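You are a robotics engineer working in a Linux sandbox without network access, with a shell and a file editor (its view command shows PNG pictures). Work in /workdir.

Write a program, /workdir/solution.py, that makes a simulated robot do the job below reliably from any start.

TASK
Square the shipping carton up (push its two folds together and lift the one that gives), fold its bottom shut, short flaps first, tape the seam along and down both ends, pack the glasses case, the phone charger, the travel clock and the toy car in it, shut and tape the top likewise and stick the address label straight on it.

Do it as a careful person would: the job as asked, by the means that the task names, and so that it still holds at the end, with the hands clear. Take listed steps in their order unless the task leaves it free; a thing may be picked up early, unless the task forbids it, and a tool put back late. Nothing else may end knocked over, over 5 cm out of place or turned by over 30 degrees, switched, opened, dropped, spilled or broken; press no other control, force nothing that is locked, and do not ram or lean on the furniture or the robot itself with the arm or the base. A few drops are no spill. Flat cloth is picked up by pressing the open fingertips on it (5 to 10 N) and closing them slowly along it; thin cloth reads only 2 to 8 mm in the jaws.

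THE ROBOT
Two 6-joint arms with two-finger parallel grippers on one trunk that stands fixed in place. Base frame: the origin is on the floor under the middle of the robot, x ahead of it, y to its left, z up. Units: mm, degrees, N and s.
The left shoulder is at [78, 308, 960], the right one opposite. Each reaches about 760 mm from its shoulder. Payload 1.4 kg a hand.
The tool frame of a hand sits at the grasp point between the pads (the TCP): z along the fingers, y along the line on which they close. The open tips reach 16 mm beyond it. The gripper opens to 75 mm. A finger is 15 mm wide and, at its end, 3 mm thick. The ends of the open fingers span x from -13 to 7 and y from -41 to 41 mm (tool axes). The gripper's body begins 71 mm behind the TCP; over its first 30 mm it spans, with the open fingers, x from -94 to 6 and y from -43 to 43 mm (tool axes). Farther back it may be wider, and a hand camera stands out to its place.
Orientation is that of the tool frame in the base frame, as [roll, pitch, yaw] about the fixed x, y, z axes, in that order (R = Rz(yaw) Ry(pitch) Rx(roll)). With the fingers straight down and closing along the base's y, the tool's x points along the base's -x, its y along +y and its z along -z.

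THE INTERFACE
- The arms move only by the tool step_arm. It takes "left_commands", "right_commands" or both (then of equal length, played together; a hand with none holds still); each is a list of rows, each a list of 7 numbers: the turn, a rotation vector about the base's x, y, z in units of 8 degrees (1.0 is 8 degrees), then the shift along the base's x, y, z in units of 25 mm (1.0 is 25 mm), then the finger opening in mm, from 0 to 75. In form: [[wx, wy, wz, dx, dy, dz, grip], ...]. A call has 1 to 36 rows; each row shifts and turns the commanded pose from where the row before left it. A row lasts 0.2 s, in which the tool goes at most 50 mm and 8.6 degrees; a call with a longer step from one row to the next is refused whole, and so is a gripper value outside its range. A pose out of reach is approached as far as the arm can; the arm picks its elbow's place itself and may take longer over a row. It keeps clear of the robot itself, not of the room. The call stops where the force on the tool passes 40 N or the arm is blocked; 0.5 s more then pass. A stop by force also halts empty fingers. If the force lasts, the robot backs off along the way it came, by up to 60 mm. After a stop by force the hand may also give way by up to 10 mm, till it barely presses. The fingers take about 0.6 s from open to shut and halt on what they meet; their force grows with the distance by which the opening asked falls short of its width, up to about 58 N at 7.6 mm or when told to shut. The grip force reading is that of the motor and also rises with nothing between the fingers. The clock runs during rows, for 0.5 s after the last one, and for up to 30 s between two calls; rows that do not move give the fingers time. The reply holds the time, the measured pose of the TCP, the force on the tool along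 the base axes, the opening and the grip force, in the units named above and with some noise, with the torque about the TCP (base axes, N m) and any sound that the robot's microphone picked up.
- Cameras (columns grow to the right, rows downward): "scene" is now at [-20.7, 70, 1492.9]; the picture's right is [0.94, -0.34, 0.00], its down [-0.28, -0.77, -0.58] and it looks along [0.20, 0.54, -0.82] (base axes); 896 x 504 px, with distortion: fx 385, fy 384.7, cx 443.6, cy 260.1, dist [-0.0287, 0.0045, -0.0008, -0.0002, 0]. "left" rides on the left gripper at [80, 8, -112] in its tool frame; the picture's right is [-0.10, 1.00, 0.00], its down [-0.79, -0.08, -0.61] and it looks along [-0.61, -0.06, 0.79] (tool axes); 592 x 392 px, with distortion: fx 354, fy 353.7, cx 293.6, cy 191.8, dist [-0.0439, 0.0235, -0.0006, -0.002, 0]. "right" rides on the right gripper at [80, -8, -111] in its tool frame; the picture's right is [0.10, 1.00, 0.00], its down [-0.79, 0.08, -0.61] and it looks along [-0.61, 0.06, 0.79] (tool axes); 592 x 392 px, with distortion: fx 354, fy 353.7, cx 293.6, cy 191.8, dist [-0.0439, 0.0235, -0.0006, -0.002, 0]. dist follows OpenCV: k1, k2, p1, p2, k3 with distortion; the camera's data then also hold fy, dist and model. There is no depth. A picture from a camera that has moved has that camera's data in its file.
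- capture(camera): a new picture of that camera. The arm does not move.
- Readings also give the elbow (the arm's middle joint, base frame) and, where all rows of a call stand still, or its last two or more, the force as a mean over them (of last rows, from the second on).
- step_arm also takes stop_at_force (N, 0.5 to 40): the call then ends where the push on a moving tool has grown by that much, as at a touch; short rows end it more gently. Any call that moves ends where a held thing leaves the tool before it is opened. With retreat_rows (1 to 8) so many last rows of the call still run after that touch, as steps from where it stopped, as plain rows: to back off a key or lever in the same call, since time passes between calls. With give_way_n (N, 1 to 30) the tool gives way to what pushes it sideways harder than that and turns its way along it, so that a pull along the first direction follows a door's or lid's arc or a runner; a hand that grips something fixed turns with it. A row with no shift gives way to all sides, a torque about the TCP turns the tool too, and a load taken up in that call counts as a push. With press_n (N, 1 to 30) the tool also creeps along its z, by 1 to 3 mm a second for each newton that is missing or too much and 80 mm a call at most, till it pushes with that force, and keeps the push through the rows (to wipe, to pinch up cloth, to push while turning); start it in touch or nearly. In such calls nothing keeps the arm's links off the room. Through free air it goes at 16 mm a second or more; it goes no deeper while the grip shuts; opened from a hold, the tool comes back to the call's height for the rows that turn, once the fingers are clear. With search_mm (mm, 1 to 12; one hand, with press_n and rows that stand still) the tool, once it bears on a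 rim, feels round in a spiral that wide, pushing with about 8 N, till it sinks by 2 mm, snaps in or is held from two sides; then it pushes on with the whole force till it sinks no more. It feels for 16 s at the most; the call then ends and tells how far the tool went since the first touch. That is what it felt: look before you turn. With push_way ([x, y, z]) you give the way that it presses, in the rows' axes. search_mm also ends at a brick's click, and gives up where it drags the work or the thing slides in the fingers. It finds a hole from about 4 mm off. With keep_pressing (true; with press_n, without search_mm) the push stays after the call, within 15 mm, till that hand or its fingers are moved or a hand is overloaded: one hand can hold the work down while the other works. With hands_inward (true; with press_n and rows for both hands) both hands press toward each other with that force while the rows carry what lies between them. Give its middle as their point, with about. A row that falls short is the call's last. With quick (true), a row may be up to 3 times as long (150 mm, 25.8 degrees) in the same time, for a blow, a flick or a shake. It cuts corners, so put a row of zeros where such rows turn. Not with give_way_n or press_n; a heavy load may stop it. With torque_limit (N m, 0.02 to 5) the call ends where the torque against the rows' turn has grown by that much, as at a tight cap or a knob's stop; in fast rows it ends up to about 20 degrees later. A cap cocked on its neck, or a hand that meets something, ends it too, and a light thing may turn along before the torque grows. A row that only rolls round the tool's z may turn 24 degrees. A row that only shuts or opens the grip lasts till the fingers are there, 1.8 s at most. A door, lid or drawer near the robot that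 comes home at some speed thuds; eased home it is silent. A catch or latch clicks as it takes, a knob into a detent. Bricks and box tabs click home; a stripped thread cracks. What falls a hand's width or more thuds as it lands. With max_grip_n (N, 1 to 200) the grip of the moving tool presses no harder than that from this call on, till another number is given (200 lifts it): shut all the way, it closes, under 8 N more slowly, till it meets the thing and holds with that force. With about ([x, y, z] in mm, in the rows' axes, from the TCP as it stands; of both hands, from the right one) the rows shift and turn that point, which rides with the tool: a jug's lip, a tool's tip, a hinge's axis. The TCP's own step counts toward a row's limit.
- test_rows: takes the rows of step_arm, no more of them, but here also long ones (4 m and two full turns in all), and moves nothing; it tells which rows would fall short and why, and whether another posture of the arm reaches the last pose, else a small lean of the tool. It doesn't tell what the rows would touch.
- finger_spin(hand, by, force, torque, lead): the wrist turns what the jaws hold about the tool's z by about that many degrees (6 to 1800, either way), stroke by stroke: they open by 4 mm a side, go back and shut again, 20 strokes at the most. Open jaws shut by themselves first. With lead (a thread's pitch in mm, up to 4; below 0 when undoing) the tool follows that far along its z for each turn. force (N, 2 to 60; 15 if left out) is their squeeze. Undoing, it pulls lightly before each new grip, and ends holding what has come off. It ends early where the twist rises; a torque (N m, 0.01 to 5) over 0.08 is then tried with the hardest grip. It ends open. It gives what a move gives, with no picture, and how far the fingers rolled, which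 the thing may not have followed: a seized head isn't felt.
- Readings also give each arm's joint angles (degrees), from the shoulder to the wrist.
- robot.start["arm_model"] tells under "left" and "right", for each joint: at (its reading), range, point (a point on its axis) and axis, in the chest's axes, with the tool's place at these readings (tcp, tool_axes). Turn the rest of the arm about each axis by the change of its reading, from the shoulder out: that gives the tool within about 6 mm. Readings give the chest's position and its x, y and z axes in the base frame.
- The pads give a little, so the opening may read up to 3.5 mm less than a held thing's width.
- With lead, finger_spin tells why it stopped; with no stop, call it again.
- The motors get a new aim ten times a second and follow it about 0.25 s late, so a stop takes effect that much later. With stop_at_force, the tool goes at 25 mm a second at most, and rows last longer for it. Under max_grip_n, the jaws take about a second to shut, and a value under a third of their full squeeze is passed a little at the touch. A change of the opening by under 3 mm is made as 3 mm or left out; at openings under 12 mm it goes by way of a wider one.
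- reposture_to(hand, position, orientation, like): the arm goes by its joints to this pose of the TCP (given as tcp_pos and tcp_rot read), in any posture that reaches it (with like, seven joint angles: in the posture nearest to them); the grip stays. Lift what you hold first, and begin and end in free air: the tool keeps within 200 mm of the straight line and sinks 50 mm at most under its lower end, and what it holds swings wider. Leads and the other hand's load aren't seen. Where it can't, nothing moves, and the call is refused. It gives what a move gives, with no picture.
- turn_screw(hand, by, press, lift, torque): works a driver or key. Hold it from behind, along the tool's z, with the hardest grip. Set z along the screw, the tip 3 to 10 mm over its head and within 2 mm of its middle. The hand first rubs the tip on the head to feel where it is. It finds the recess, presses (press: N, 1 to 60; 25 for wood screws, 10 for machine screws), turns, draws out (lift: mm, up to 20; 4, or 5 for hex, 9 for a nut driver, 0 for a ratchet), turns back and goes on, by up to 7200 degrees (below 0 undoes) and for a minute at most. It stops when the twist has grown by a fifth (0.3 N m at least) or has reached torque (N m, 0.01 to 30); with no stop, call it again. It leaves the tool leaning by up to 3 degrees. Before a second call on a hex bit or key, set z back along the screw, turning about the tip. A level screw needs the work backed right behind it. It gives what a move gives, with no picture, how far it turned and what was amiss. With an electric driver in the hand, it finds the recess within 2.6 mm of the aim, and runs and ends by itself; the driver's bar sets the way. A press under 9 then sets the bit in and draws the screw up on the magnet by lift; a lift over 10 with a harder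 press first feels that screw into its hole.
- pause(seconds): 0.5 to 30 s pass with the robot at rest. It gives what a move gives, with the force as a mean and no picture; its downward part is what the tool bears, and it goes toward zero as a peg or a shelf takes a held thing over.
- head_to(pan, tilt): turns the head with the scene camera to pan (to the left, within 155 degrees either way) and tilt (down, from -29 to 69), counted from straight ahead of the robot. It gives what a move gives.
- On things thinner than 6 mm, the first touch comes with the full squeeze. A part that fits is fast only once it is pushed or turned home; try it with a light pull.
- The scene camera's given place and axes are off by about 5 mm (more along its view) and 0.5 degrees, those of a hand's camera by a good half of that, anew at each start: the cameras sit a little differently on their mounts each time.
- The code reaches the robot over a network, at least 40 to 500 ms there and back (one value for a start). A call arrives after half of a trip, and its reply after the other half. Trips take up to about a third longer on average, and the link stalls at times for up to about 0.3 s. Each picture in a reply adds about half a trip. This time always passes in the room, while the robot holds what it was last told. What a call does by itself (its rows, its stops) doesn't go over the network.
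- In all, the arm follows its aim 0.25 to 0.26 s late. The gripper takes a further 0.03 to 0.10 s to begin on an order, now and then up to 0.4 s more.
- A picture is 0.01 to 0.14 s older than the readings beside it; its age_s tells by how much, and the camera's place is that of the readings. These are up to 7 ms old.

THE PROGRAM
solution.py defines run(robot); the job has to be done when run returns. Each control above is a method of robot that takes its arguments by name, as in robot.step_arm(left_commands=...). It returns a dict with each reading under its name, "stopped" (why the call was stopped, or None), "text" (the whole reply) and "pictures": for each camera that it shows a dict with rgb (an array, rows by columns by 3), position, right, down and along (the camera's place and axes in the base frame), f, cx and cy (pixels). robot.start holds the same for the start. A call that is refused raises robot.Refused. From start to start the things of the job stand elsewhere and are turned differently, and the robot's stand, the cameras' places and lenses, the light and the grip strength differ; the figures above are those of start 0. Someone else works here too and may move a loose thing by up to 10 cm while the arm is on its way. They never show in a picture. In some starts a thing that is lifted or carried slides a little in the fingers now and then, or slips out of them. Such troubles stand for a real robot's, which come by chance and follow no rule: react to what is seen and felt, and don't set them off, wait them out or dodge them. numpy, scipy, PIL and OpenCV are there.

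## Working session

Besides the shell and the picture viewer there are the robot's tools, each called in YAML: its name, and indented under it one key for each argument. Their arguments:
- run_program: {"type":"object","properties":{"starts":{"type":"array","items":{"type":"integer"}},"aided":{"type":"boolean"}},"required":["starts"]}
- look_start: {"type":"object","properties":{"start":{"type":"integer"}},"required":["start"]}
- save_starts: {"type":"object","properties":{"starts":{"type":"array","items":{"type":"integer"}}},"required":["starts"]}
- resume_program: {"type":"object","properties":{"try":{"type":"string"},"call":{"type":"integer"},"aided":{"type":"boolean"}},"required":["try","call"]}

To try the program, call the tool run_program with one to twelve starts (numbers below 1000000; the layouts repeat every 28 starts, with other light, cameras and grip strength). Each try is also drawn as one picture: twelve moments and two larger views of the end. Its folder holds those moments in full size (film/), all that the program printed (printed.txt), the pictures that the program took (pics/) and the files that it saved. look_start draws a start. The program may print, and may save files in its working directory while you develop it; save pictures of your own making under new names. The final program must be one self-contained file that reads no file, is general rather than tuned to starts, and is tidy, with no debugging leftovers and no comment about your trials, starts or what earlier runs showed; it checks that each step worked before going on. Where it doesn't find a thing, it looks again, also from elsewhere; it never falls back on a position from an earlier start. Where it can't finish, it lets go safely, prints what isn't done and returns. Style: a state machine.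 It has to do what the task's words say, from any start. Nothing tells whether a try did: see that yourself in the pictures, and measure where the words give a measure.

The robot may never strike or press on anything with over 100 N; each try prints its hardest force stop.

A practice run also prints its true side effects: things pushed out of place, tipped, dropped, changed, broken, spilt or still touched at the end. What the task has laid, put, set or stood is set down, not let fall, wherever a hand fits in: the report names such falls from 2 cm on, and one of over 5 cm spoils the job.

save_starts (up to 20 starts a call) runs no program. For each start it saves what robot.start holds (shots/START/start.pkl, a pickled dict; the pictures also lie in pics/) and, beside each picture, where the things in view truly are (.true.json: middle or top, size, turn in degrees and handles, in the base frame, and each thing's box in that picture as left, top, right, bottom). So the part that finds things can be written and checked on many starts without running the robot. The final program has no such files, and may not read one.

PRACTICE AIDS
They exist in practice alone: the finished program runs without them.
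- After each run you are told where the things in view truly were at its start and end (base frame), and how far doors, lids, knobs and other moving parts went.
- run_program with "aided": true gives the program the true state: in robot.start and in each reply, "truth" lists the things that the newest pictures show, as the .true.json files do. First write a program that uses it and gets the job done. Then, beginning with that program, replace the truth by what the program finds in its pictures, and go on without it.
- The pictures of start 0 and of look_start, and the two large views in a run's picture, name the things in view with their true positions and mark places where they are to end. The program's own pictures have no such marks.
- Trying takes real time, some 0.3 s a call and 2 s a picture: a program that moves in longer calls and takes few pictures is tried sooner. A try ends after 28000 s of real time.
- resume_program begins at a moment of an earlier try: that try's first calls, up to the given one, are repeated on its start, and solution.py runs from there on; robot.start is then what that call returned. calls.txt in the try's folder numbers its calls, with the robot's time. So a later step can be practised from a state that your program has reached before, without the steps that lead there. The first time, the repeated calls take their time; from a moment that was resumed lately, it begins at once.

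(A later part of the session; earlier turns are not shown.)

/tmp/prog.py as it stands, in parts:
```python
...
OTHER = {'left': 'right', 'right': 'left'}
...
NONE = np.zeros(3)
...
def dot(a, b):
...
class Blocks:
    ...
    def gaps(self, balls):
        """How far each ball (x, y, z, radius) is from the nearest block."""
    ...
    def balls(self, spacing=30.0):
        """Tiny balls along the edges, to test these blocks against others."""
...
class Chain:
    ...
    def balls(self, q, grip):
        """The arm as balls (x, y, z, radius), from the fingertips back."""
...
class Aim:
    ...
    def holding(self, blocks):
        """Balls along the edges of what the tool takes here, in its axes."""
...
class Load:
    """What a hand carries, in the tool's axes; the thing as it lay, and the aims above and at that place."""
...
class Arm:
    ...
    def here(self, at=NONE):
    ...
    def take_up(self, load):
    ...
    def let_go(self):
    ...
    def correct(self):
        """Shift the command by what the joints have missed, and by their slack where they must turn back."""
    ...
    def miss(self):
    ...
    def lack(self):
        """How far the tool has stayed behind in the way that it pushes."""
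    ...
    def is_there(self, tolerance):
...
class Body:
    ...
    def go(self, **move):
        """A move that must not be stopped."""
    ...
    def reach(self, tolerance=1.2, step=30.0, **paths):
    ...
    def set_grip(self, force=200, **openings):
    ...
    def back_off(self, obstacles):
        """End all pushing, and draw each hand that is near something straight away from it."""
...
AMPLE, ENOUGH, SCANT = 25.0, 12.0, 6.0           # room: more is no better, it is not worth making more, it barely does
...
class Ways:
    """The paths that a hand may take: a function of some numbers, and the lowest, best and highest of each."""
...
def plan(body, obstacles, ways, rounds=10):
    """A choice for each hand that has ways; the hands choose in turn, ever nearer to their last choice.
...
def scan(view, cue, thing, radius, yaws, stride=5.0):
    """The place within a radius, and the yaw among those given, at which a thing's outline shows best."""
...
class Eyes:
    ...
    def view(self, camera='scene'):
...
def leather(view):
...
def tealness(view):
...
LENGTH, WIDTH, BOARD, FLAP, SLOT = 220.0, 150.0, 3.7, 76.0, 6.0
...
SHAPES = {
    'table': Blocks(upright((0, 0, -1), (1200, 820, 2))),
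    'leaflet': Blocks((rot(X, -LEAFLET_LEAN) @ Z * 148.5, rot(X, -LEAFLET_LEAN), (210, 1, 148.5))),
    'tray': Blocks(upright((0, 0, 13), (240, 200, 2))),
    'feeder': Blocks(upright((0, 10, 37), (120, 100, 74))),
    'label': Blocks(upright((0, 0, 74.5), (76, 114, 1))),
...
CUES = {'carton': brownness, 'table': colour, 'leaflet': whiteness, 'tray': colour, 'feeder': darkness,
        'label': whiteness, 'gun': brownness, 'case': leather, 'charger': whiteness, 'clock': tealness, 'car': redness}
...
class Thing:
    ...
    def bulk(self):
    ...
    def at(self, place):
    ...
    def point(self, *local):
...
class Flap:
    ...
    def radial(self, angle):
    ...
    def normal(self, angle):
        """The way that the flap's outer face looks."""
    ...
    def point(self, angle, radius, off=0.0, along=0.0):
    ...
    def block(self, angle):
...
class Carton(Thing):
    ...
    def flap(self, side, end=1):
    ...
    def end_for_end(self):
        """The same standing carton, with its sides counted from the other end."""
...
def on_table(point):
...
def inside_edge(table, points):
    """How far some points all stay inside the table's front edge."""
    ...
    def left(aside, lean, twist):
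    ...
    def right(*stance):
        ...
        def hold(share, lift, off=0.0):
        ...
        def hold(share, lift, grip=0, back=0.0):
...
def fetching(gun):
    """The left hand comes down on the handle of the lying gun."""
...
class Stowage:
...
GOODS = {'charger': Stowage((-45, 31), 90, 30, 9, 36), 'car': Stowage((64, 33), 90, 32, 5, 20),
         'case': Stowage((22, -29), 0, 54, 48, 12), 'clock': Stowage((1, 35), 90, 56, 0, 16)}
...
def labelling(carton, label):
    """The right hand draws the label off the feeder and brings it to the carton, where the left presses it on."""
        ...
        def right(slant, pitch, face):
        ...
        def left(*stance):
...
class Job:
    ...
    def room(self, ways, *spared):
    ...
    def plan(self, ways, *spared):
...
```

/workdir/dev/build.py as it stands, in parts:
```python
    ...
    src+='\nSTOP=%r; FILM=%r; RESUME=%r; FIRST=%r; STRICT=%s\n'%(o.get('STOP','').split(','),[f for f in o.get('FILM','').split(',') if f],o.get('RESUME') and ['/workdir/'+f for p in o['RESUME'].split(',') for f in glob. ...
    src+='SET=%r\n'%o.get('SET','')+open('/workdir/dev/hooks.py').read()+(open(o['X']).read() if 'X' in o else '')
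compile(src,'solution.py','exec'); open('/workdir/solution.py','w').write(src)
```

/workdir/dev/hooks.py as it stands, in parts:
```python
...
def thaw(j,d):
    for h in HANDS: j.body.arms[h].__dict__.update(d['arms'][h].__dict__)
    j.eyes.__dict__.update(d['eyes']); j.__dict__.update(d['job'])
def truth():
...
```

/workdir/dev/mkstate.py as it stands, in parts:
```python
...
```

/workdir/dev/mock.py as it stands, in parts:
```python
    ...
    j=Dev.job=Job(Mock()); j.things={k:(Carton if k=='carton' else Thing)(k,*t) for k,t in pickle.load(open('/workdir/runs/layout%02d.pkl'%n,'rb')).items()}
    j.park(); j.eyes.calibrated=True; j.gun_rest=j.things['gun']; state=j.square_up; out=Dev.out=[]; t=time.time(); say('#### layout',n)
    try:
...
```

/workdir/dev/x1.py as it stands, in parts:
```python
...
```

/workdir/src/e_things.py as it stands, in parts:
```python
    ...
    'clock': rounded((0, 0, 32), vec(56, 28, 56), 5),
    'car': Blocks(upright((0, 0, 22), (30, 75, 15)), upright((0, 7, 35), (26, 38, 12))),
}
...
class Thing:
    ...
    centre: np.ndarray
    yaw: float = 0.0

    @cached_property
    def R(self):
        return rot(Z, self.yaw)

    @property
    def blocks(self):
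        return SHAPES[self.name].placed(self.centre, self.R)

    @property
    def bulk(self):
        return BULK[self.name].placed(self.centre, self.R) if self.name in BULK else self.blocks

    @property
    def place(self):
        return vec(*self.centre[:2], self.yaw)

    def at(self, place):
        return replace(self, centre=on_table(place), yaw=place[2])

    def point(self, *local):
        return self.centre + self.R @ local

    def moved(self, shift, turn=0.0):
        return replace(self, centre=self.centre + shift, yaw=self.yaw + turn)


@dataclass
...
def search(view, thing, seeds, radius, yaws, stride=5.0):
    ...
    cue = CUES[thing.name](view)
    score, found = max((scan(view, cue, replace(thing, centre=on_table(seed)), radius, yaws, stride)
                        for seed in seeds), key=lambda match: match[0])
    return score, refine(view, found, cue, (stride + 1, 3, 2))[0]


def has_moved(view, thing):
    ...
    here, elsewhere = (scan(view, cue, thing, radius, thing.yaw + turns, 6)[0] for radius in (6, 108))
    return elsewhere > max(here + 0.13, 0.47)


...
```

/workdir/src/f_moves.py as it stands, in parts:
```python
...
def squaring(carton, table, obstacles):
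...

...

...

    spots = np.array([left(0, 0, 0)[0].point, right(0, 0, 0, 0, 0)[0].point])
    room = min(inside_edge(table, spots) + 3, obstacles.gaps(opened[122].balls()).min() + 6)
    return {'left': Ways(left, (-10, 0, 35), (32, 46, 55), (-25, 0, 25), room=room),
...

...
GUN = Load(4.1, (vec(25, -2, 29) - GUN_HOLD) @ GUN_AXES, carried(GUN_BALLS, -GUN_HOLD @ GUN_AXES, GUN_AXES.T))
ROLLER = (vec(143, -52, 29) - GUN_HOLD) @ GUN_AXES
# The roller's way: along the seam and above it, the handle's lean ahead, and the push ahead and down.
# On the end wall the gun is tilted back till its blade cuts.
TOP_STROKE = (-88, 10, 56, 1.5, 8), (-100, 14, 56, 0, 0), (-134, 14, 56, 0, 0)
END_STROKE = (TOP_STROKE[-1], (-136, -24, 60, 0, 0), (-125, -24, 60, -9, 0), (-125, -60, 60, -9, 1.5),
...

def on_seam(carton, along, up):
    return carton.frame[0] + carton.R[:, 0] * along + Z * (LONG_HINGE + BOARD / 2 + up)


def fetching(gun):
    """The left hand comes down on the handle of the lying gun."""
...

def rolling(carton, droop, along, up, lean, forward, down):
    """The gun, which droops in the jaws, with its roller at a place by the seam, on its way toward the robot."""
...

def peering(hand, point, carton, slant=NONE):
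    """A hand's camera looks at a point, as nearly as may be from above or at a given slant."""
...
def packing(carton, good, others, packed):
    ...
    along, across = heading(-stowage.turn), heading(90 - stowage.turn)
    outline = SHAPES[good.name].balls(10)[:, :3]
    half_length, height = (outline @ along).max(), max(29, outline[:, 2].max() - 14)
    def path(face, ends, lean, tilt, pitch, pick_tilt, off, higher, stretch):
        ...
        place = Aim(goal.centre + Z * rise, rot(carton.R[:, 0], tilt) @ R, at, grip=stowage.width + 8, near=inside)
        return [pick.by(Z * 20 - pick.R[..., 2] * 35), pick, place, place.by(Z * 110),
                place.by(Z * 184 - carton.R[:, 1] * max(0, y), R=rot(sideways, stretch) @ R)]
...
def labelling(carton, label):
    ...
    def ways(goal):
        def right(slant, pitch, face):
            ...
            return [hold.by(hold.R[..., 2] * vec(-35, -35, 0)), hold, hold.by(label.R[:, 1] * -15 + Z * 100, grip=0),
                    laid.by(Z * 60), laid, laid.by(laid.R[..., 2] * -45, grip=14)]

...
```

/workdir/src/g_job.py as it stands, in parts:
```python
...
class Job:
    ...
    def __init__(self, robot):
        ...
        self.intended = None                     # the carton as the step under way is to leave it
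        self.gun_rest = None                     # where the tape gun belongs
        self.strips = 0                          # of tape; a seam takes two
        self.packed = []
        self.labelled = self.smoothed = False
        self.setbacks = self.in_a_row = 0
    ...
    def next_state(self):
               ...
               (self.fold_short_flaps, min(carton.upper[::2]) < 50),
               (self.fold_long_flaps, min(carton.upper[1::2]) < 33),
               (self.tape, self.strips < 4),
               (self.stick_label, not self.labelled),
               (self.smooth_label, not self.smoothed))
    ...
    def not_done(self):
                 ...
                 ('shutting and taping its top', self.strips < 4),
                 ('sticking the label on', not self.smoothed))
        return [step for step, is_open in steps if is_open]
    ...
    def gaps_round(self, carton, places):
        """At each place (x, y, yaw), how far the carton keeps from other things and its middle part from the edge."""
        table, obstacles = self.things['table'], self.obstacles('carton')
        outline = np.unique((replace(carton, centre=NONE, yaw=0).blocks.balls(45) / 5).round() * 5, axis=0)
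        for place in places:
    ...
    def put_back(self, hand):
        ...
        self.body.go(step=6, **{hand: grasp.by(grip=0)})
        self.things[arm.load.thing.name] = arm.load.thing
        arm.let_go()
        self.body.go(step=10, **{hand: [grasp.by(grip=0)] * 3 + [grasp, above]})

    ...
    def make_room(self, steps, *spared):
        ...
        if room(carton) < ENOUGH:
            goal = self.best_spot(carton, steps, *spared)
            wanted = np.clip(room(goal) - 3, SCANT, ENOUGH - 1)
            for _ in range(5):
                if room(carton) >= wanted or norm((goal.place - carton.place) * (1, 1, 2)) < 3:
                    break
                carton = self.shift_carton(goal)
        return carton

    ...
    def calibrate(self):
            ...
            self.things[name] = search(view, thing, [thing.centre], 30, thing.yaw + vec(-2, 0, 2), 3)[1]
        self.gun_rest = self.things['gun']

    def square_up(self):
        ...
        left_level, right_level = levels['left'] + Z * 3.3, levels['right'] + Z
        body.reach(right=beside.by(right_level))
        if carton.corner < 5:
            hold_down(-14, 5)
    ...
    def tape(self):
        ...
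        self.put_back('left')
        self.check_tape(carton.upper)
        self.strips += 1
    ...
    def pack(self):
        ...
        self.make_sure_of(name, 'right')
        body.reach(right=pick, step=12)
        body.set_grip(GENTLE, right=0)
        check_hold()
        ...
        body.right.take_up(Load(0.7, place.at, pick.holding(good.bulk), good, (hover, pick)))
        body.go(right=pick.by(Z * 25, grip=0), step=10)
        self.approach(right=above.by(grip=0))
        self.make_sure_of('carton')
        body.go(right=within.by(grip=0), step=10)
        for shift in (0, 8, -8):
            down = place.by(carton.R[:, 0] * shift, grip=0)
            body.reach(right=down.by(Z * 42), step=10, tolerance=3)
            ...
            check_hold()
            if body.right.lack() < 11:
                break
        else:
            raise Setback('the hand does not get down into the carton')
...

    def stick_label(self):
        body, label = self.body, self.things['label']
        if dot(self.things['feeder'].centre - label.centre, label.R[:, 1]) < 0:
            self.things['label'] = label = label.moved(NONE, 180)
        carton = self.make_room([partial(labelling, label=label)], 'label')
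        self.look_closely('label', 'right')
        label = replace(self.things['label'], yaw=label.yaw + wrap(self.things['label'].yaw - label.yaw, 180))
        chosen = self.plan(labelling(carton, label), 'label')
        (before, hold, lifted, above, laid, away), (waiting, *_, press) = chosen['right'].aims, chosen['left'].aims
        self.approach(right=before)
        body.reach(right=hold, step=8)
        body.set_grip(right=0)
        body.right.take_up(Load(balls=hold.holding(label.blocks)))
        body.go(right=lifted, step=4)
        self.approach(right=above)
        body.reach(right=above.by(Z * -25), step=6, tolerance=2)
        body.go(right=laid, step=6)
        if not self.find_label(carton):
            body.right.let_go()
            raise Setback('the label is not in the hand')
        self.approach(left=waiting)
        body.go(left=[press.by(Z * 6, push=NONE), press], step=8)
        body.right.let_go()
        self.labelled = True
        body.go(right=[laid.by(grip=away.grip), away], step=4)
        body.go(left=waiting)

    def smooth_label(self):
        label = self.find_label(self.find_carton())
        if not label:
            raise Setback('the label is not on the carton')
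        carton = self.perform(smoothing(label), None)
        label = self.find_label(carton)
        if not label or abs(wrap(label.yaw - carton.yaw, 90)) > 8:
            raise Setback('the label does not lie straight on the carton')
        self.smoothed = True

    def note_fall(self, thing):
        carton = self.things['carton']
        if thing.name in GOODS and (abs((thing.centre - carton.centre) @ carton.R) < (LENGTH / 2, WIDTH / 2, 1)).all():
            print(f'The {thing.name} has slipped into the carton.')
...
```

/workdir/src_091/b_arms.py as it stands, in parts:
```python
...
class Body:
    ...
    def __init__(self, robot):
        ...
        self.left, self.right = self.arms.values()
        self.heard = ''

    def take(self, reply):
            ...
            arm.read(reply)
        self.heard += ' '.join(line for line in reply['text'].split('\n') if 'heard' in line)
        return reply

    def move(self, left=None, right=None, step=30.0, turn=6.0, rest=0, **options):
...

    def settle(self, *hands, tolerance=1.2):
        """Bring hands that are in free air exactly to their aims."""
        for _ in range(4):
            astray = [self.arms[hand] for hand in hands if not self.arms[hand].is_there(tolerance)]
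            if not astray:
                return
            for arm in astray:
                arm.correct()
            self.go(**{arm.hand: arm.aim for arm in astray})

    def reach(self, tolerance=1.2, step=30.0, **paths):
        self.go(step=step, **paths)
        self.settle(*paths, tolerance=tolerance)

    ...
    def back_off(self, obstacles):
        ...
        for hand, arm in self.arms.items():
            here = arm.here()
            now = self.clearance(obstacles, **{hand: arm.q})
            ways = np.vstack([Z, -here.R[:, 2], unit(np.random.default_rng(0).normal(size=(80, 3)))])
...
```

```bash
cd /workdir; python3 - <<'E'
import sys,re; sys.path.insert(0,'dev')
from ed import *
s=open('src/f_moves.py').read()
a=s.index('TOP_STROKE = '); b=s.index('\n\n\ndef on_seam')
s=s[:a]+'''STROKE = ((-88, 0, 10, 56, 1.5, 8), (-100, 0, 14, 56, 0, 0), (-134, 3, 12, 56, 0, 0), (-134, 3, -28, 56, 0, 0),
          (-122, 3, -28, 56, -6, 0), (-122, 3, -64, 56, -6, 1), (-124, 3, -64, 45, -7, 0), (-128, 3, -64, 33, -7, 0),
          (-145, 3, -58, 38, 0, 0), (-145, 3, 20, 42, 0, 0))'''+s[b:]
s=s.replace("# The roller's way: along the seam and above it, the handle's lean ahead, and the push ahead and down.","# The roller's way: along the seam, beside and above it, the handle's lean ahead, and the push ahead and down.")
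a=s.index('def rolling('); b=s.index('def peering(')
s=s[:a]+'''def taping(carton, droop=0.0, sway=GUN_SWAY):
    """The right hand holds the near flap down; the roller shuts the far one and tapes to the near end and down it.

    The gun droops in the jaws by some degrees, and its weight sways the roller aside.
    """
    shut = with_flaps(carton, short=90, long=90)
    far, near = shut.flap(1), shut.flap(3)
    ahead, across = -carton.R[:, 0], carton.R[:, 1]

    def rolling(along, aside, up, lean, forward, down):
        R = axes(-across, leaning(-ahead, lean)) @ GUN_AXES @ rot(Y, -droop)
        return Aim(on_seam(carton, along, up) + across * (aside + sway), R, rot(Y, droop) @ ROLLER,
                   ahead * forward - Z * down, 0)

    def gun(lean):
        landing = [rolling(22, 0, up, lean, 0, down).by(FLAP * (far.radial(max(angle, carton.upper[1])) - far.inward))
                   for angle, up, down in ((45, 35, 0), (45, 15, 0), (60, 12, 4), (75, 12, 6), (90, 12, 11))]
        return landing[:1] * 4 + landing + [rolling(*stage) for stage in STROKE + STROKE[-1:]]

    def holder(along, lean, toward, roll):
        R = axes(leaning(heading(carton.yaw + toward), lean), heading(roll))
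        aims = [Aim(near.point(angle, 55, off, along), R, TIP, near.normal(angle) * -force, 0,
                    shut.blocks + Blocks(near.block(angle), far.block(45)))
                for angle, off, force in ((45, 25, 0), (48, 5, 1), (62, 5, 3), (76, 5, 6), (90, 3, 14), (90, 25, 0))]
        return aims[:-1] + aims[-2:-1] * (4 + len(STROKE)) + aims[-1:]

    return {'left': Ways(gun, (40, 48, 58), load=GUN),
            'right': Ways(holder, (0, 60, 92), (0, 10, 55), (30, 90, 200), (90, 200, 330))}


'''+s[b:]
s=s.replace("ROLLER = (vec(143, -52, 29) - GUN_HOLD) @ GUN_AXES\n","ROLLER = (vec(143, -52, 29) - GUN_HOLD) @ GUN_AXES\nGUN_SWAY = 5.0\n")
open('src/f_moves.py','w').write(s)
put('f_moves','''
def sliding(gun, goal):
    """A hand takes the lying gun by its handle and slides it over the table."""
    def path(lean, aside, face):
        R = axes(leaning(X, lean) + Y * sin(aside), X * np.sign(face))
        first, last = (Aim(at.point(*GUN_HOLD), at.R @ R, grip=50) for at in (gun, goal))
        return [first.by(Z * 60), first, first.by(grip=0), first.by(grip=0, push=Z * 3), last.by(grip=0, push=Z * 3),
                last.by(grip=0), last, last.by(Z * 60)]

    return [{hand: Ways(path, (0, 15, 42), (-20, 0, 20), (-1, 0.01, 1))} for hand in HANDS]
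''',after='fetching')
E
sed -n 1,60p src/a_maths.py | grep -n "def \|import" ; grep -n "^def \|^class \|    def " src/a_maths.py | tr '\n' ' '; sed -n 1,50p src/b_arms.py
```

```text
6:import copy
7:import itertools
8:import math
9:import re
10:from contextlib import suppress
11:from dataclasses import dataclass, field, replace
12:from functools import cached_property, partial
14:import cv2
15:import numpy as np
16:from scipy.spatial.transform import Rotation
32:def vec(*values):
36:def norm(v):
40:def unit(v):
44:def dot(a, b):
48:def cross(a, b):
52:def sin(angle):
56:def cos(angle):
60:def atan2(y, x):
26:class Setback(Exception): 32:def vec(*values): 36:def norm(v): 40:def unit(v): 44:def dot(a, b): 48:def cross(a, b): 52:def sin(angle): 56:def cos(angle): 60:def atan2(y, x): 64:def wrap(angle, period=360.0): 68:def heading(angle): 72:def bearing(v): 76:def from_rotvec(w): 80:def rotvec(R): 84:def rot(axis, angle): 88:def axes(z, x): 95:def times(R, v): 99:def leaning(toward, lean): 104:def wrench_of(force, lever): 108:class Blocks: 111:    def __init__(self, *blocks): 116:    def __add__(self, other): 122:    def placed(self, origin, R): 127:    def local(self, points): 131:    def world(self, index, points): 134:    def gaps(self, balls): 142:    def depths(self, origin, rays): 150:    def edge_points(self, spacing): 162:    def balls(self, spacing=30.0): 168:def upright(centre, size, yaw=0.0): 172:def rounded(centre, size, less): 177:def carried(balls, p, R): 183:def gaps_between(a, b): # ---------------------------------------------------------------- the arms

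UPPER, FORE, FORE_SKEW, WRIST, HAND, CRANK, HUB = 264.0, 252.2, 13.76, 73.9, 166.5, 44.0, 20.0
Q_LOW = vec(-148, -88, 19, -88, 2, -118)
Q_HIGH = vec(173, 118, 175, 88, 178, 118)
STIFFNESS = vec(80, 80, 80, 10, 10, 10)          # N m per radian
SLACK = vec(0.2, 0.7, 0.45, 0.3, 0.4, 0.33)      # friction holds each joint back by so much
LASH = vec(0.17, 0.05, 0, 0.03, 0.05, 0)         # each link trails its motor by so much
TIP = vec(0, 0, 16)
PARKED = vec(-5, -30, 80, 50, 90, 0)

FINGER_BALLS = np.array([(2, 2, 11, 5), (-1, 3, 2, 7), (-4, 5, -10, 10), (-7, 7, -28, 13), (-28, 7, -30, 13),
                         (-10, 10, -54, 16), (-45, 10, -48, 16), (-80, 10, -58, 17)], float)
HAND_BALLS = np.array([(x, y, -88, 19) for x in (-12, -44, -76) for y in (-26, 0, 26)]
                      + [(-44, 0, -125, 32), (-44, 0, -170, 36), (80, 0, -112, 20), (45, 0, -118, 11),
                         (18, 0, -122, 11)], float)
TRUNK = Blocks(upright((35, 0, 826), (270, 874, 72)), upright((-10, 0, 1200), (100, 100, 700)),
               *(upright((60, 300 * side, 900), (110, 110, 110)) for side in SIDE.values()))
TABLE = Blocks(upright((500, 0, TABLE_TOP - 100), (3000, 3000, 200)))


class Chain:
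    """An arm's kinematics, with the faults of its joints' zeros and of its footing."""

    def __init__(self, hand, faults=(0,) * 11):
        faults = np.array(faults, float)
        self.side = SIDE[hand]
        self.zero = faults[:6]
        self.foot = vec(60, 300 * self.side, 960) + faults[6:9]
        self.tilt = from_rotvec(vec(*faults[9:], 0))

    def joints(self, p, R):
        """The joint angles for tool poses; out of reach, the elbow's angle runs on below its range."""
        z, x = R[..., 2] @ self.tilt, R[..., 0] @ self.tilt
        c = (p - self.foot) @ self.tilt - HAND * z - CRANK * x
        radial = unit(c * (1, 1, 0))
        aside = np.degrees(np.arcsin(np.clip(dot(z, cross(Z, radial)), -1, 1)))
        pitch = atan2(dot(z, radial), z[..., 2]) % 360
        under = cos(pitch)[..., None] * radial - sin(pitch)[..., None] * Z
        roll = atan2(dot(cross(under, x), z), dot(under, x))
        out, up = dot(c, radial) - HUB - WRIST * sin(pitch), c[..., 2] - WRIST * cos(pitch)
        span = np.hypot(out, up)
        bend = np.degrees(np.arccos(np.clip((span ** 2 - UPPER ** 2 - FORE ** 2) / (2 * UPPER * FORE), -1, 1)))
        shoulder = atan2(out, up) - atan2(FORE * sin(bend), UPPER + FORE * cos(bend))
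        elbow = bend + FORE_SKEW
        return np.stack([-self.side * atan2(c[..., 1], c[..., 0]), shoulder,
                         elbow - np.maximum(0, span - UPPER - FORE), pitch - shoulder - elbow,
                         90 + self.side * aside, -self.side * roll], axis=-1) - self.zero

    def links(self, q):
```

```bash
cd /workdir && grep -H "" runs/091_start*/settle.txt | awk '$NF>5 || $(NF-1)+0>5' | sed 's/runs.091_start//; s/.settle.txt//' | cut -c1-90
```

```text
42:271 fold_short_flaps l2.8 r5.0 r4.9 l2.2 r8.2 r3.3 = 1.0 6.1
43:81 square_up r6.5 r6.5 r4.9 r11.0 = 1.4 6.7
43:760 stick_label r5.9 r3.2 r4.2 r5.0 = 7.5
44:371 tape l8.0 l7.1 l9.0 l8.8 = 8.6
44:464 tape l3.9 l1.4 l1.6 l1.6 = 5.5
46:250 tape l11.4 l12.1 l6.9 l5.1 = 5.4 0.8
47:73 square_up l13.8 l13.4 l13.5 l13.4 = 13.5
47:78 square_up l30.8 l30.8 l30.8 l30.6 = 30.9
47:99 square_up l16.0 l15.3 l15.3 l15.4 = 15.5
47:122 square_up l13.2 l12.8 l12.7 l12.5 = 12.7
47:127 square_up l29.7 l29.6 l29.6 l29.8 = 29.8
47:147 square_up l13.9 l13.5 l13.5 l13.5 = 13.4
47:152 square_up l30.5 l30.4 l30.4 l30.5 = 30.5
49:368 pack r22.8 r21.8 r21.4 r21.3 = 21.3
50:183 tape l10.8 r5.9 l7.7 r2.3 l6.8 r2.8 l6.4 r2.9 = 5.9 1.0
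51:379 pack r14.9 r13.6 r13.0 r13.1 = 13.1
```

```bash
cd /workdir && python3 - <<'E'
import sys,re; sys.path.insert(0,'dev')
from ed import *
put('b_arms','''
    def settle(self, *hands, tolerance=1.2):
        """Bring hands that are in free air exactly to their aims."""
        for attempt in range(4):
            astray = [self.arms[hand] for hand in hands if not self.arms[hand].is_there(tolerance)]
            if not astray:
                return
            if attempt > 1 and max(norm(arm.miss()) for arm in astray) > 11.5:
                raise Setback("something is in the hand's way")
            for arm in astray:
                arm.correct()
            self.go(**{arm.hand: arm.aim for arm in astray})
''')
sub('b_arms',"""        self.heard = ''
""","","""        self.heard += ' '.join(line for line in reply['text'].split('\\n') if 'heard' in line)
""","","""            here = arm.here()
            now = self.clearance""","""            here, arm.bias = arm.here(), np.zeros(6)
            now = self.clearance""")
sub('a_maths','''def bearing(v):
'''+open('src/a_maths.py').read().split('def bearing(v):\n')[1].split('def from_rotvec')[0],'')
sub('e_things',"""    'car': Blocks(upright((0, 0, 22), (30, 75, 15))""","""    'toppled clock': rounded((0, 0, 18), vec(56, 56, 28), 5),
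    'car': Blocks(upright((0, 0, 22), (30, 75, 15))""",
'''    @property
    def blocks(self):
        return SHAPES[self.name].placed(self.centre, self.R)
''','''    @property
    def shape(self):
        return 'toppled ' * self.toppled + self.name

    @property
    def stances(self):
        """The ways in which the thing may have come to rest."""
        stances = (replace(self, toppled=toppled) for toppled in (False, True))
        return [stance for stance in stances if not stance.toppled or stance.shape in SHAPES]

    @property
    def blocks(self):
        return SHAPES[self.shape].placed(self.centre, self.R)
''','''    yaw: float = 0.0

    @cached_property
    def R''','''    yaw: float = 0.0
    toppled: bool = field(default=False, kw_only=True)

    @cached_property
    def R''','''    def point(self, *local):
        return self.centre + self.R @ local
''','''    def point(self, *local):
        return self.centre + self.R @ local

    def way_to(self, other):
        """How far it is to another place, where a degree counts as two millimetres."""
        return math.hypot(norm(other.centre - self.centre), 2 * wrap(other.yaw - self.yaw))
''','''    score, found = max((scan(view, cue, replace(thing, centre=on_table(seed)), radius, yaws, stride)
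                        for seed in seeds), key=lambda match: match[0])''','''    score, found = max((scan(view, cue, replace(stance, centre=on_table(seed)), radius, yaws, stride)
                        for seed in seeds for stance in thing.stances), key=lambda match: match[0])''')
E
python3 --version; cat > /tmp/t1.py <<'E'
exec(open('/workdir/dev/all.py').read())
Dev.log=open('/dev/null','w')
for r in sorted(glob.glob('runs/091_start*')):
    S=shots(r); out=[]
    for e in S:
        j=job_at(e[3],e[2])
        if 'clock' in j.things and (len(j.packed)==3 and 'look_closely' in e[5] or e[5][-2]=='calibrate' and j.eyes.calibrated):
            v=j.eyes.view(e[1]); t=j.things['clock']
            out.append('%d%s '%(e[0],e[1][0])+'/'.join('%.2f'%scan(v,tealness(v),s,110 if e[0]>414 and '50' in r else 21,range(0,180,8),4)[0] for s in t.stances))
    print(r[-2:],*out[:7],sep=' | ')
E
python3 /tmp/t1.py; sed -n '/== pack 35/,/SETBACK/p' runs/091_start49/log.txt | cut -c1-140 | tail -8;  sed -n '/SETBACK the case/,$p' runs/091_start49/log.txt | grep -m3 "found\|case="
```

```text
Python 3.13.15
41 | 51s 0.77/0.54
42 | 51s 0.66/0.49
43 | 51s 0.86/0.70 | 509r 0.74/0.39
44 | 51s 0.63/0.50 | 660r 0.86/0.39
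45 | 51s 0.80/0.67 | 425r 0.76/0.37
46 | 51s 0.63/0.50
47 | 51s 0.85/0.75
48 | 51s 0.86/0.64
49 | 57s 0.85/0.75 | 404r 0.86/0.39
50 | 51s 0.63/0.51 | 395r 0.71/0.37 | 415r 0.42/0.74 | 417s 0.71/0.75 | 420r 0.39/0.86 | 422s 0.71/0.74 | 426r 0.39/0.86
51 | 57s 0.61/0.49
52 | 51s 0.63/0.47
== pack 359 t 911.2 cpu 257.2
  plan r 25/25 [  6   1 128 232]
  found 361 case 0.64 [ -4.1 -11.2] -4
  plan r 14/12 [22 -8  3 -2 19  0 15]
364 pack r 1,-4,22 p0 w70  C=371,-25,792/154/90 case=507,-258,762/93/0
369 set_ r 24,0,21 p0 w23  C=371,-25,792/154/90 case=509,-256,762/93/0
SETBACK the case is not in the hand ['pack', 'check_hold']
  found 380 case 0.11 [26.9  4.8] 16
  found 380 case 0.71 [ 41.  -32.5] -0
  found 383 case 0.58 [ 0.6 -1.1] 0
```

```bash
cd /workdir && cat > /tmp/t1.py <<'E'
exec(open('/workdir/dev/all.py').read())
Dev.log=open('/dev/null','w'); ims=[]
S=shots('runs/091_start49')
for e in S:
    if 359<=e[0]<=386 and e[1]=='right':
        j=job_at(e[3],e[2]); v=j.eyes.view(e[1]); t=j.things['case']; im=big(e[2]['rgb']); draw(im,v,t.blocks); T={t['name']:t for t in e[4]}
        cue=leather(v); print(e[0],e[5][-3:],where(t),T['glasses case']['centre'],T['glasses case']['yaw'],*['%.2f'%scan(v, cue, t, radius, t.yaw + y, 6)[0] for radius,y in ((6,vec(0)), (108,vec(0)),(108,np.arange(-30,31,10)))]); ims.append(im)
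tile(ims[:2],2)
E
python3 /tmp/t1.py
```

```text
361 ['pack', 'look_closely', 'view'] (469 -210 98) [469.0, -222.0, 762.0] 93.0 0.58 0.58 0.58
363 ['pack', 'make_sure_of', 'view'] (465 -221 94) [507.0, -258.0, 762.0] 93.0 -0.01 0.42 0.42
380 ['pack', 'look_closely', 'view'] (465 -221 94) [510.0, -254.0, 762.0] 93.0 0.00 0.84 0.84
383 ['pack', 'look_closely', 'view'] (506 -254 94) [510.0, -254.0, 762.0] 93.0 0.71 0.71 0.71
385 ['pack', 'make_sure_of', 'view'] (507 -255 94) [510.0, -254.0, 762.0] 93.0 0.50 0.50 0.50
```

View /tmp/m.png

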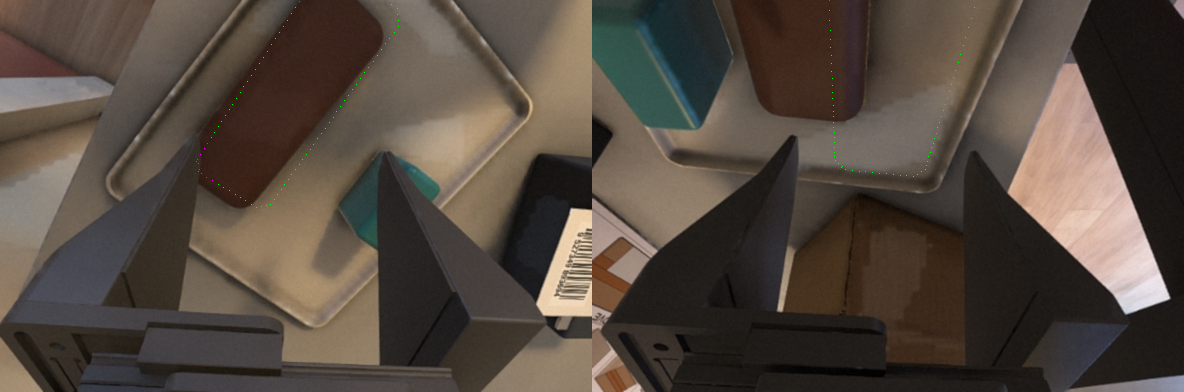

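```bash
cd /workdir && python3 - <<'E'
import sys,re; sys.path.insert(0,'dev')
from ed import *
sub('e_things',"return elsewhere > max(here + 0.13, 0.47)","return elsewhere - here > np.clip(0.47 - here, 0.13, 0.25)")
sub('f_moves',"inside_edge(table, spots) + 3,","inside_edge(table, spots) - 8,",
"outline = SHAPES[good.name].balls(10)","outline = SHAPES[good.shape].balls(10)",
"return [pick.by(Z * 20 - pick.R[..., 2] * 35), pick, place,","return [pick.by(Z * 55 - pick.R[..., 2] * 30), pick, place,",
"laid.by(Z * 60), laid, laid.by(","laid.by(Z * 60 + goal.R[:, 1] * 12), laid, laid.by(")
sub('g_job',"""        self.gun_rest = None                     # where the tape gun belongs
""","""        self.gun_home = None                     # where the tape gun belongs
        self.fallen = set()                      # what has slipped from a hand and lies where it fell
""","self.labelled = self.smoothed = False","self.gun_back = self.labelled = self.smoothed = False",
"""               (self.stick_label, not""","""               (self.tidy_gun, not self.gun_back),
               (self.stick_label, not""",
"""                 ('sticking the label on'""","""                 ('putting the tape gun back', self.strips and not self.gun_back),
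                 ('sticking the label on'""",
"self.gun_rest = self.things['gun']","self.gun_home = self.things['gun']",
"""        table, obstacles = self.things['table'], self.obstacles('carton')
""","""        table, obstacles = self.things['table'], self.obstacles('carton') + self.gun_home.bulk
""",
"""        self.things[arm.load.thing.name] = arm.load.thing
""","""        self.things[arm.load.thing.name] = arm.load.thing
        self.fallen.discard(arm.load.thing.name)
""",
"""            goal = self.best_spot(carton, steps, *spared)
""","""            aim = goal = self.best_spot(carton, steps, *spared)
""","""norm((goal.place - carton.place) * (1, 1, 2)) < 3:
                    break
                carton = self.shift_carton(goal)
""","""carton.way_to(goal) < 3:
                    break
                carton = self.shift_carton(aim)
                # The joints' friction swallows small moves, so the next one aims past the goal.
                aim = goal.at(goal.place + np.clip(goal.place - carton.place, (-5, -5, -3), (5, 5, 3)))
""",
"""        body.reach(right=beside.by(right_level))
""","""        body.go(left=before.by(left_level + Z * 10), right=beside.by(right_level + Z * 8), step=8)
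        body.reach(right=beside.by(right_level))
""",
"""            if body.right.lack() < 11:
                break
""","""            if body.right.lack() < lack:
                break
""","        for shift in (0, 8, -8):\n","        for shift, lack in ((0, 11), (8, 11), (-8, 11), (0, 36 if good.toppled or self.in_a_row else 16)):\n",
"""        body.go(right=pick.by(Z * 25, grip=0), step=10)
        self.approach(right=above.by(grip=0))
""","""        body.go(right=[pick.by(Z * 30, grip=0), hover.by(grip=0)], step=10)
        check_hold()
        self.approach(right=above.by(grip=0))
""",
"""        body.reach(right=pick, step=12)
""","""        body.reach(right=[pick.by(pick.R[:, 2] * -30), pick], step=12)
""")
put('g_job','''
    def handy_place(self):
        """The place nearest to the gun's own from which the left hand can fetch it."""
        home, obstacles = self.gun_home, self.obstacles('gun')
        changes = np.random.default_rng(0).normal(0, (1, 1, 0.5), (300, 3)) * np.linspace(0, 80, 300)[:, None]
        for spot in sorted((home.at(home.place + change) for change in changes), key=home.way_to):
            (gap, edge), (own_gap, own_edge) = ((obstacles.gaps(gun.bulk.balls()).min(),
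                                                 inside_edge(self.things['table'], gun.centre[None])) for gun in (spot, home))
            if gap >= min(own_gap, SCANT) and edge >= min(own_edge, 40) and self.room(fetching(spot), 'gun') >= ENOUGH:
                return spot
        raise Setback('the tape gun is out of reach')

    def slide_gun(self, goal):
        (hand, choice), = self.plan(sliding(self.things['gun'], goal), 'gun').items()
        self.approach(**{hand: choice.aims[0]})
        self.make_sure_of('gun')
        self.body.go(step=6, turn=3, **{hand: choice.aims[1:]})
        self.things['gun'] = goal
        self.look_closely('gun', 'left')

    def look_at_gun(self):
        """Where the gun lies. If someone has given it another place, it belongs there from now on."""
        believed = self.things['gun']
        self.look_closely('gun', 'left')
        if 'gun' not in self.fallen and norm(self.things['gun'].centre - believed.centre) > 40:
            self.gun_home = self.things['gun']
        return self.things['gun']

    def take_gun(self):
        """Pick the tape gun up; tell how its handle sits in the jaws."""
        body, gun, rest = self.body, self.look_at_gun(), self.handy_place()
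        if self.room(fetching(gun), 'gun') < self.least_room:
            self.slide_gun(rest)
        above, grasp = self.plan(fetching(self.things['gun']), 'gun')['left'].aims
        way_back = self.plan(fetching(rest), 'gun')['left'].aims
        self.approach(left=above)
        self.make_sure_of('gun')
        body.reach(left=grasp, step=12)
        body.set_grip(left=0)
        if not 15 < body.left.width < 30:
            raise Setback('the hand has missed the tape gun')
        seat = handle_end(self.eyes.view('left'))
        if not 2 < seat < 11:
            raise Setback('the tape gun sits badly in the hand')
        del self.things['gun']
        body.left.take_up(replace(GUN, thing=rest, way_back=way_back))
        body.go(left=above.by(grip=0), step=8)
        return seat

    def tape(self):
        carton, body = self.make_room([taping]), self.body
        seat, sway = self.take_gun(), GUN_SWAY + (0, 0, 6, -6)[self.in_a_row % 4]
        self.make_sure_of('carton')
        self.begin(taping(carton, 0, sway))
        droop = handle_end(self.eyes.view('left')) - seat
        if not -3 < droop < 8:
            raise Setback('the tape gun has slid in the fingers')
        gun, holder = (choice.aims for choice in self.plan(taping(carton, droop, sway)).values())
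        self.intended = with_flaps(carton, short=90, long=90)
        body.go(right=holder[1:5], step=6)
        body.reach(left=gun[5], step=8)
        body.go(left=gun[6:14], right=holder[6:14], step=6, turn=3)
        body.go(left=gun[14:], right=holder[14:], step=6, turn=3)
        self.park('right')
        self.put_back('left')
        self.check_tape(carton.upper)
        self.strips += 1
        if self.strips % 2:
            self.things['carton'] = self.things['carton'].end_for_end()
''',after='fold_long_flaps')
put('g_job','''
    def tidy_gun(self):
        if self.look_at_gun().way_to(self.gun_home) > 30:
            self.slide_gun(self.gun_home)
        if self.things['gun'].way_to(self.gun_home) > 35:
            raise Setback('the tape gun is not in its place')
        self.gun_back = True
''',after='check_tape')
put('g_job','''
    def stick_label(self):
        body, label = self.body, self.things['label']
        if dot(self.things['feeder'].centre - label.centre, label.R[:, 1]) < 0:
            self.things['label'] = label = label.moved(NONE, 180)
        carton = self.make_room([partial(labelling, label=label)], 'label')
        self.look_closely('label', 'right')
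        label = replace(self.things['label'], yaw=label.yaw + wrap(self.things['label'].yaw - label.yaw, 180))
        chosen = self.plan(labelling(carton, label), 'label')
        (before, hold, lifted, above, laid, away), (waiting, *_, press) = chosen['right'].aims, chosen['left'].aims
        self.approach(right=before)
        body.reach(right=hold, step=8)
        body.set_grip(right=0)
        body.right.take_up(Load(balls=hold.holding(label.blocks)))
        body.go(right=lifted, step=4)
        self.approach(right=above)
        body.reach(right=above.by(Z * -25), step=6, tolerance=2)
        body.go(right=laid, step=5)
        body.right.load = Load()
        if not self.find_label(carton):
            raise Setback('the label is not in the hand')
        self.approach(left=waiting)
        body.go(left=[press.by(Z * 6, push=NONE), press], step=8)
        self.labelled = True
        body.go(right=[laid.by(grip=away.grip), away], step=4)
        body.go(left=waiting)

    def note_fall(self, arm):
        """What has slipped from a hand lies about under it."""
        carton, (_, grasp) = self.things['carton'], arm.load.way_back
        thing = arm.load.thing.moved((arm.here().tcp - grasp.tcp) * (1, 1, 0))
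        if thing.name in GOODS and (abs((thing.centre - carton.centre) @ carton.R) < (LENGTH / 2, WIDTH / 2, 1)).all():
            print(f'The {thing.name} has slipped into the carton.')
            self.packed.append(thing.name)
        else:
            self.things[thing.name] = thing
            self.fallen.add(thing.name)
        arm.let_go()

    def recover(self):
        """Get the hands free and clear, and see how things stand."""
        for hand, arm in self.body.arms.items():
            if arm.load.thing:
                self.body.move(rest=3, **{hand: arm.here()})
            if arm.load.thing and arm.width < 8:
                self.note_fall(arm)
            if not arm.load.thing and arm.width > arm.grip + 1:
                self.body.move(**{hand: arm.here().by(grip=min(75, arm.width + 25))})
        self.body.back_off(self.obstacles())
        for hand, arm in self.body.arms.items():
            if arm.load.thing:
                self.park(OTHER[hand])
                self.put_back(hand)
        if self.things:
            self.find_carton()
''')
sub('/workdir/dev/hooks.py',"j.__dict__.update(d['job'])","j.__dict__.update(d['job']); j.gun_home=j.gun_home or d['job'].get('gun_rest')")
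sub('/workdir/dev/mock.py','j.gun_rest=','j.gun_home=')
E
cat > /tmp/t1.py <<'E'
exec(open('/workdir/dev/all.py').read())
Dev.log=open('/dev/null','w')
for s in range(41,53):
    S=shots('runs/091_start%d'%s); out=[]
    for e in S:
        if 'make_sure_of' in e[5] and (e[1]!='scene' or 'take_gun' in e[5]):
            j=job_at(e[3],e[2]); v=j.eyes.view(e[1]); n='gun' if e[1]=='scene' else list(GOODS)[len(j.packed)]; c=j.things[n]; cue=CUES[n](v)
            r=[scan(v,cue,c,radius,c.yaw+vec(0,180),6)[0] for radius in (6,108)]
            if max(r)>r[0]+.04 or r[0]<.3: out.append('%d %s %.2f %.2f'%(e[0],n,*r))
    print(s,' | '.join(out),flush=True)
E
python3 /tmp/t1.py; python3 dev/build.py STRICT=4; (timeout 550 python3 dev/mock.py 24,19 > /tmp/m1.txt 2>&1 &) ; timeout 500 python3 dev/mock.py 4 2>&1 | tail -3; cat /tmp/m1.txt
```

```text
41 
42 
43 487 case 0.43 0.51
44 354 gun 0.44 0.51 | 612 car 0.73 0.80
45 544 gun 0.29 0.29
46 
47 
48 
49 363 case -0.01 0.42 | 517 gun 0.18 0.22
50 195 gun 0.28 0.28 | 254 gun 0.23 0.25
51 183 gun 0.23 0.32 | 282 gun 0.16 0.30
52 
  NOWAY [ 75.  74.  42.  39. 162. -26.] 18@0 [ -5. -30.  80.  50.  90.   0.] 87@38 [17. 40. 66. 67. 86. 29.] [ 75.  74.  42.  39. 162. -26.]
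4 |su >(478 234 -70) 25 17 |to 19 |fsf >(412 64 -48) 12 18 |flf 14 |t 25 25 25 14 14 25 25 25 |t >(473 140 -38) 25 >(478 145 -35) 21 25 14 14 24 24 |to >(476 173 -64) 25 25 |to 25 |p 25 >(391 57 -45) 25 20 |p 25 17 |p 25 10 |p 25 22 |fsf 17 |flf 11 |t >(492 143 -26) 14 25 14 14 23 23 |t >(497 153 -29) 22 >(502 158 -26) 7 25 14 14 25 25 |tg 25 |sl 17 20 |sl 25 sim 1072 cpu 273
  NOWAY [34. 48. 49. 53. 83. 61.] -8@4 [ -5. -30.  80.  50.  90.   0.] 87@38 [ 61. -34. 123.  81. 150. -50.] [34. 48. 49. 53. 83. 61.]
  NOWAY [ 57.  21. 138.   4. 150.  90.] 12@1 [ -5. -30.  80.  50.  90.   0.] 87@38 [ 57.  21. 138.   4. 150.  90.] [ 18.  67.  52.  44.  31. -48.]
  NOWAY [ 57.  21. 138.   4. 150.  90.] 12@1 [ -5. -30.  80.  50.  90.   0.] 87@38 [ 57.  21. 138.   4. 150.  90.] [ -5. -30.  80.  50.  90.  -0.]
  NOWAY [ 76.  72.  42.  59. 162.  -7.] 19@0 [ -5. -30.  80.  50.  90.   0.] 87@38 [19. 29. 85. 52. 80. 45.] [ 76.  72.  42.  59. 162.  -7.]
24 |su >(459 204 -64) 25 6 |to 24 |fsf 13 |flf >(456 128 -35) 8 14 |t 25 25 25 16 16 20 20 |t >(454 156 -37) 21 >(449 157 -34) 24 >(459 155 -40) 25 25 16 16 14 14 25 |to >(477 172 -65) 25 25 |to 25 |p 25 >(355 86 -27) 25 21 |p 25 24 |p 25 13 |p 25 23 |fsf 15 |flf 10 |t >(477 134 -31) 14 25 16 16 20 20 |t >(481 120 -34) 6 >(476 115 -31) 25 25 16 16 20 20 |tg 25 |sl 25 20 |sl 25 sim 1093 cpu 245
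```

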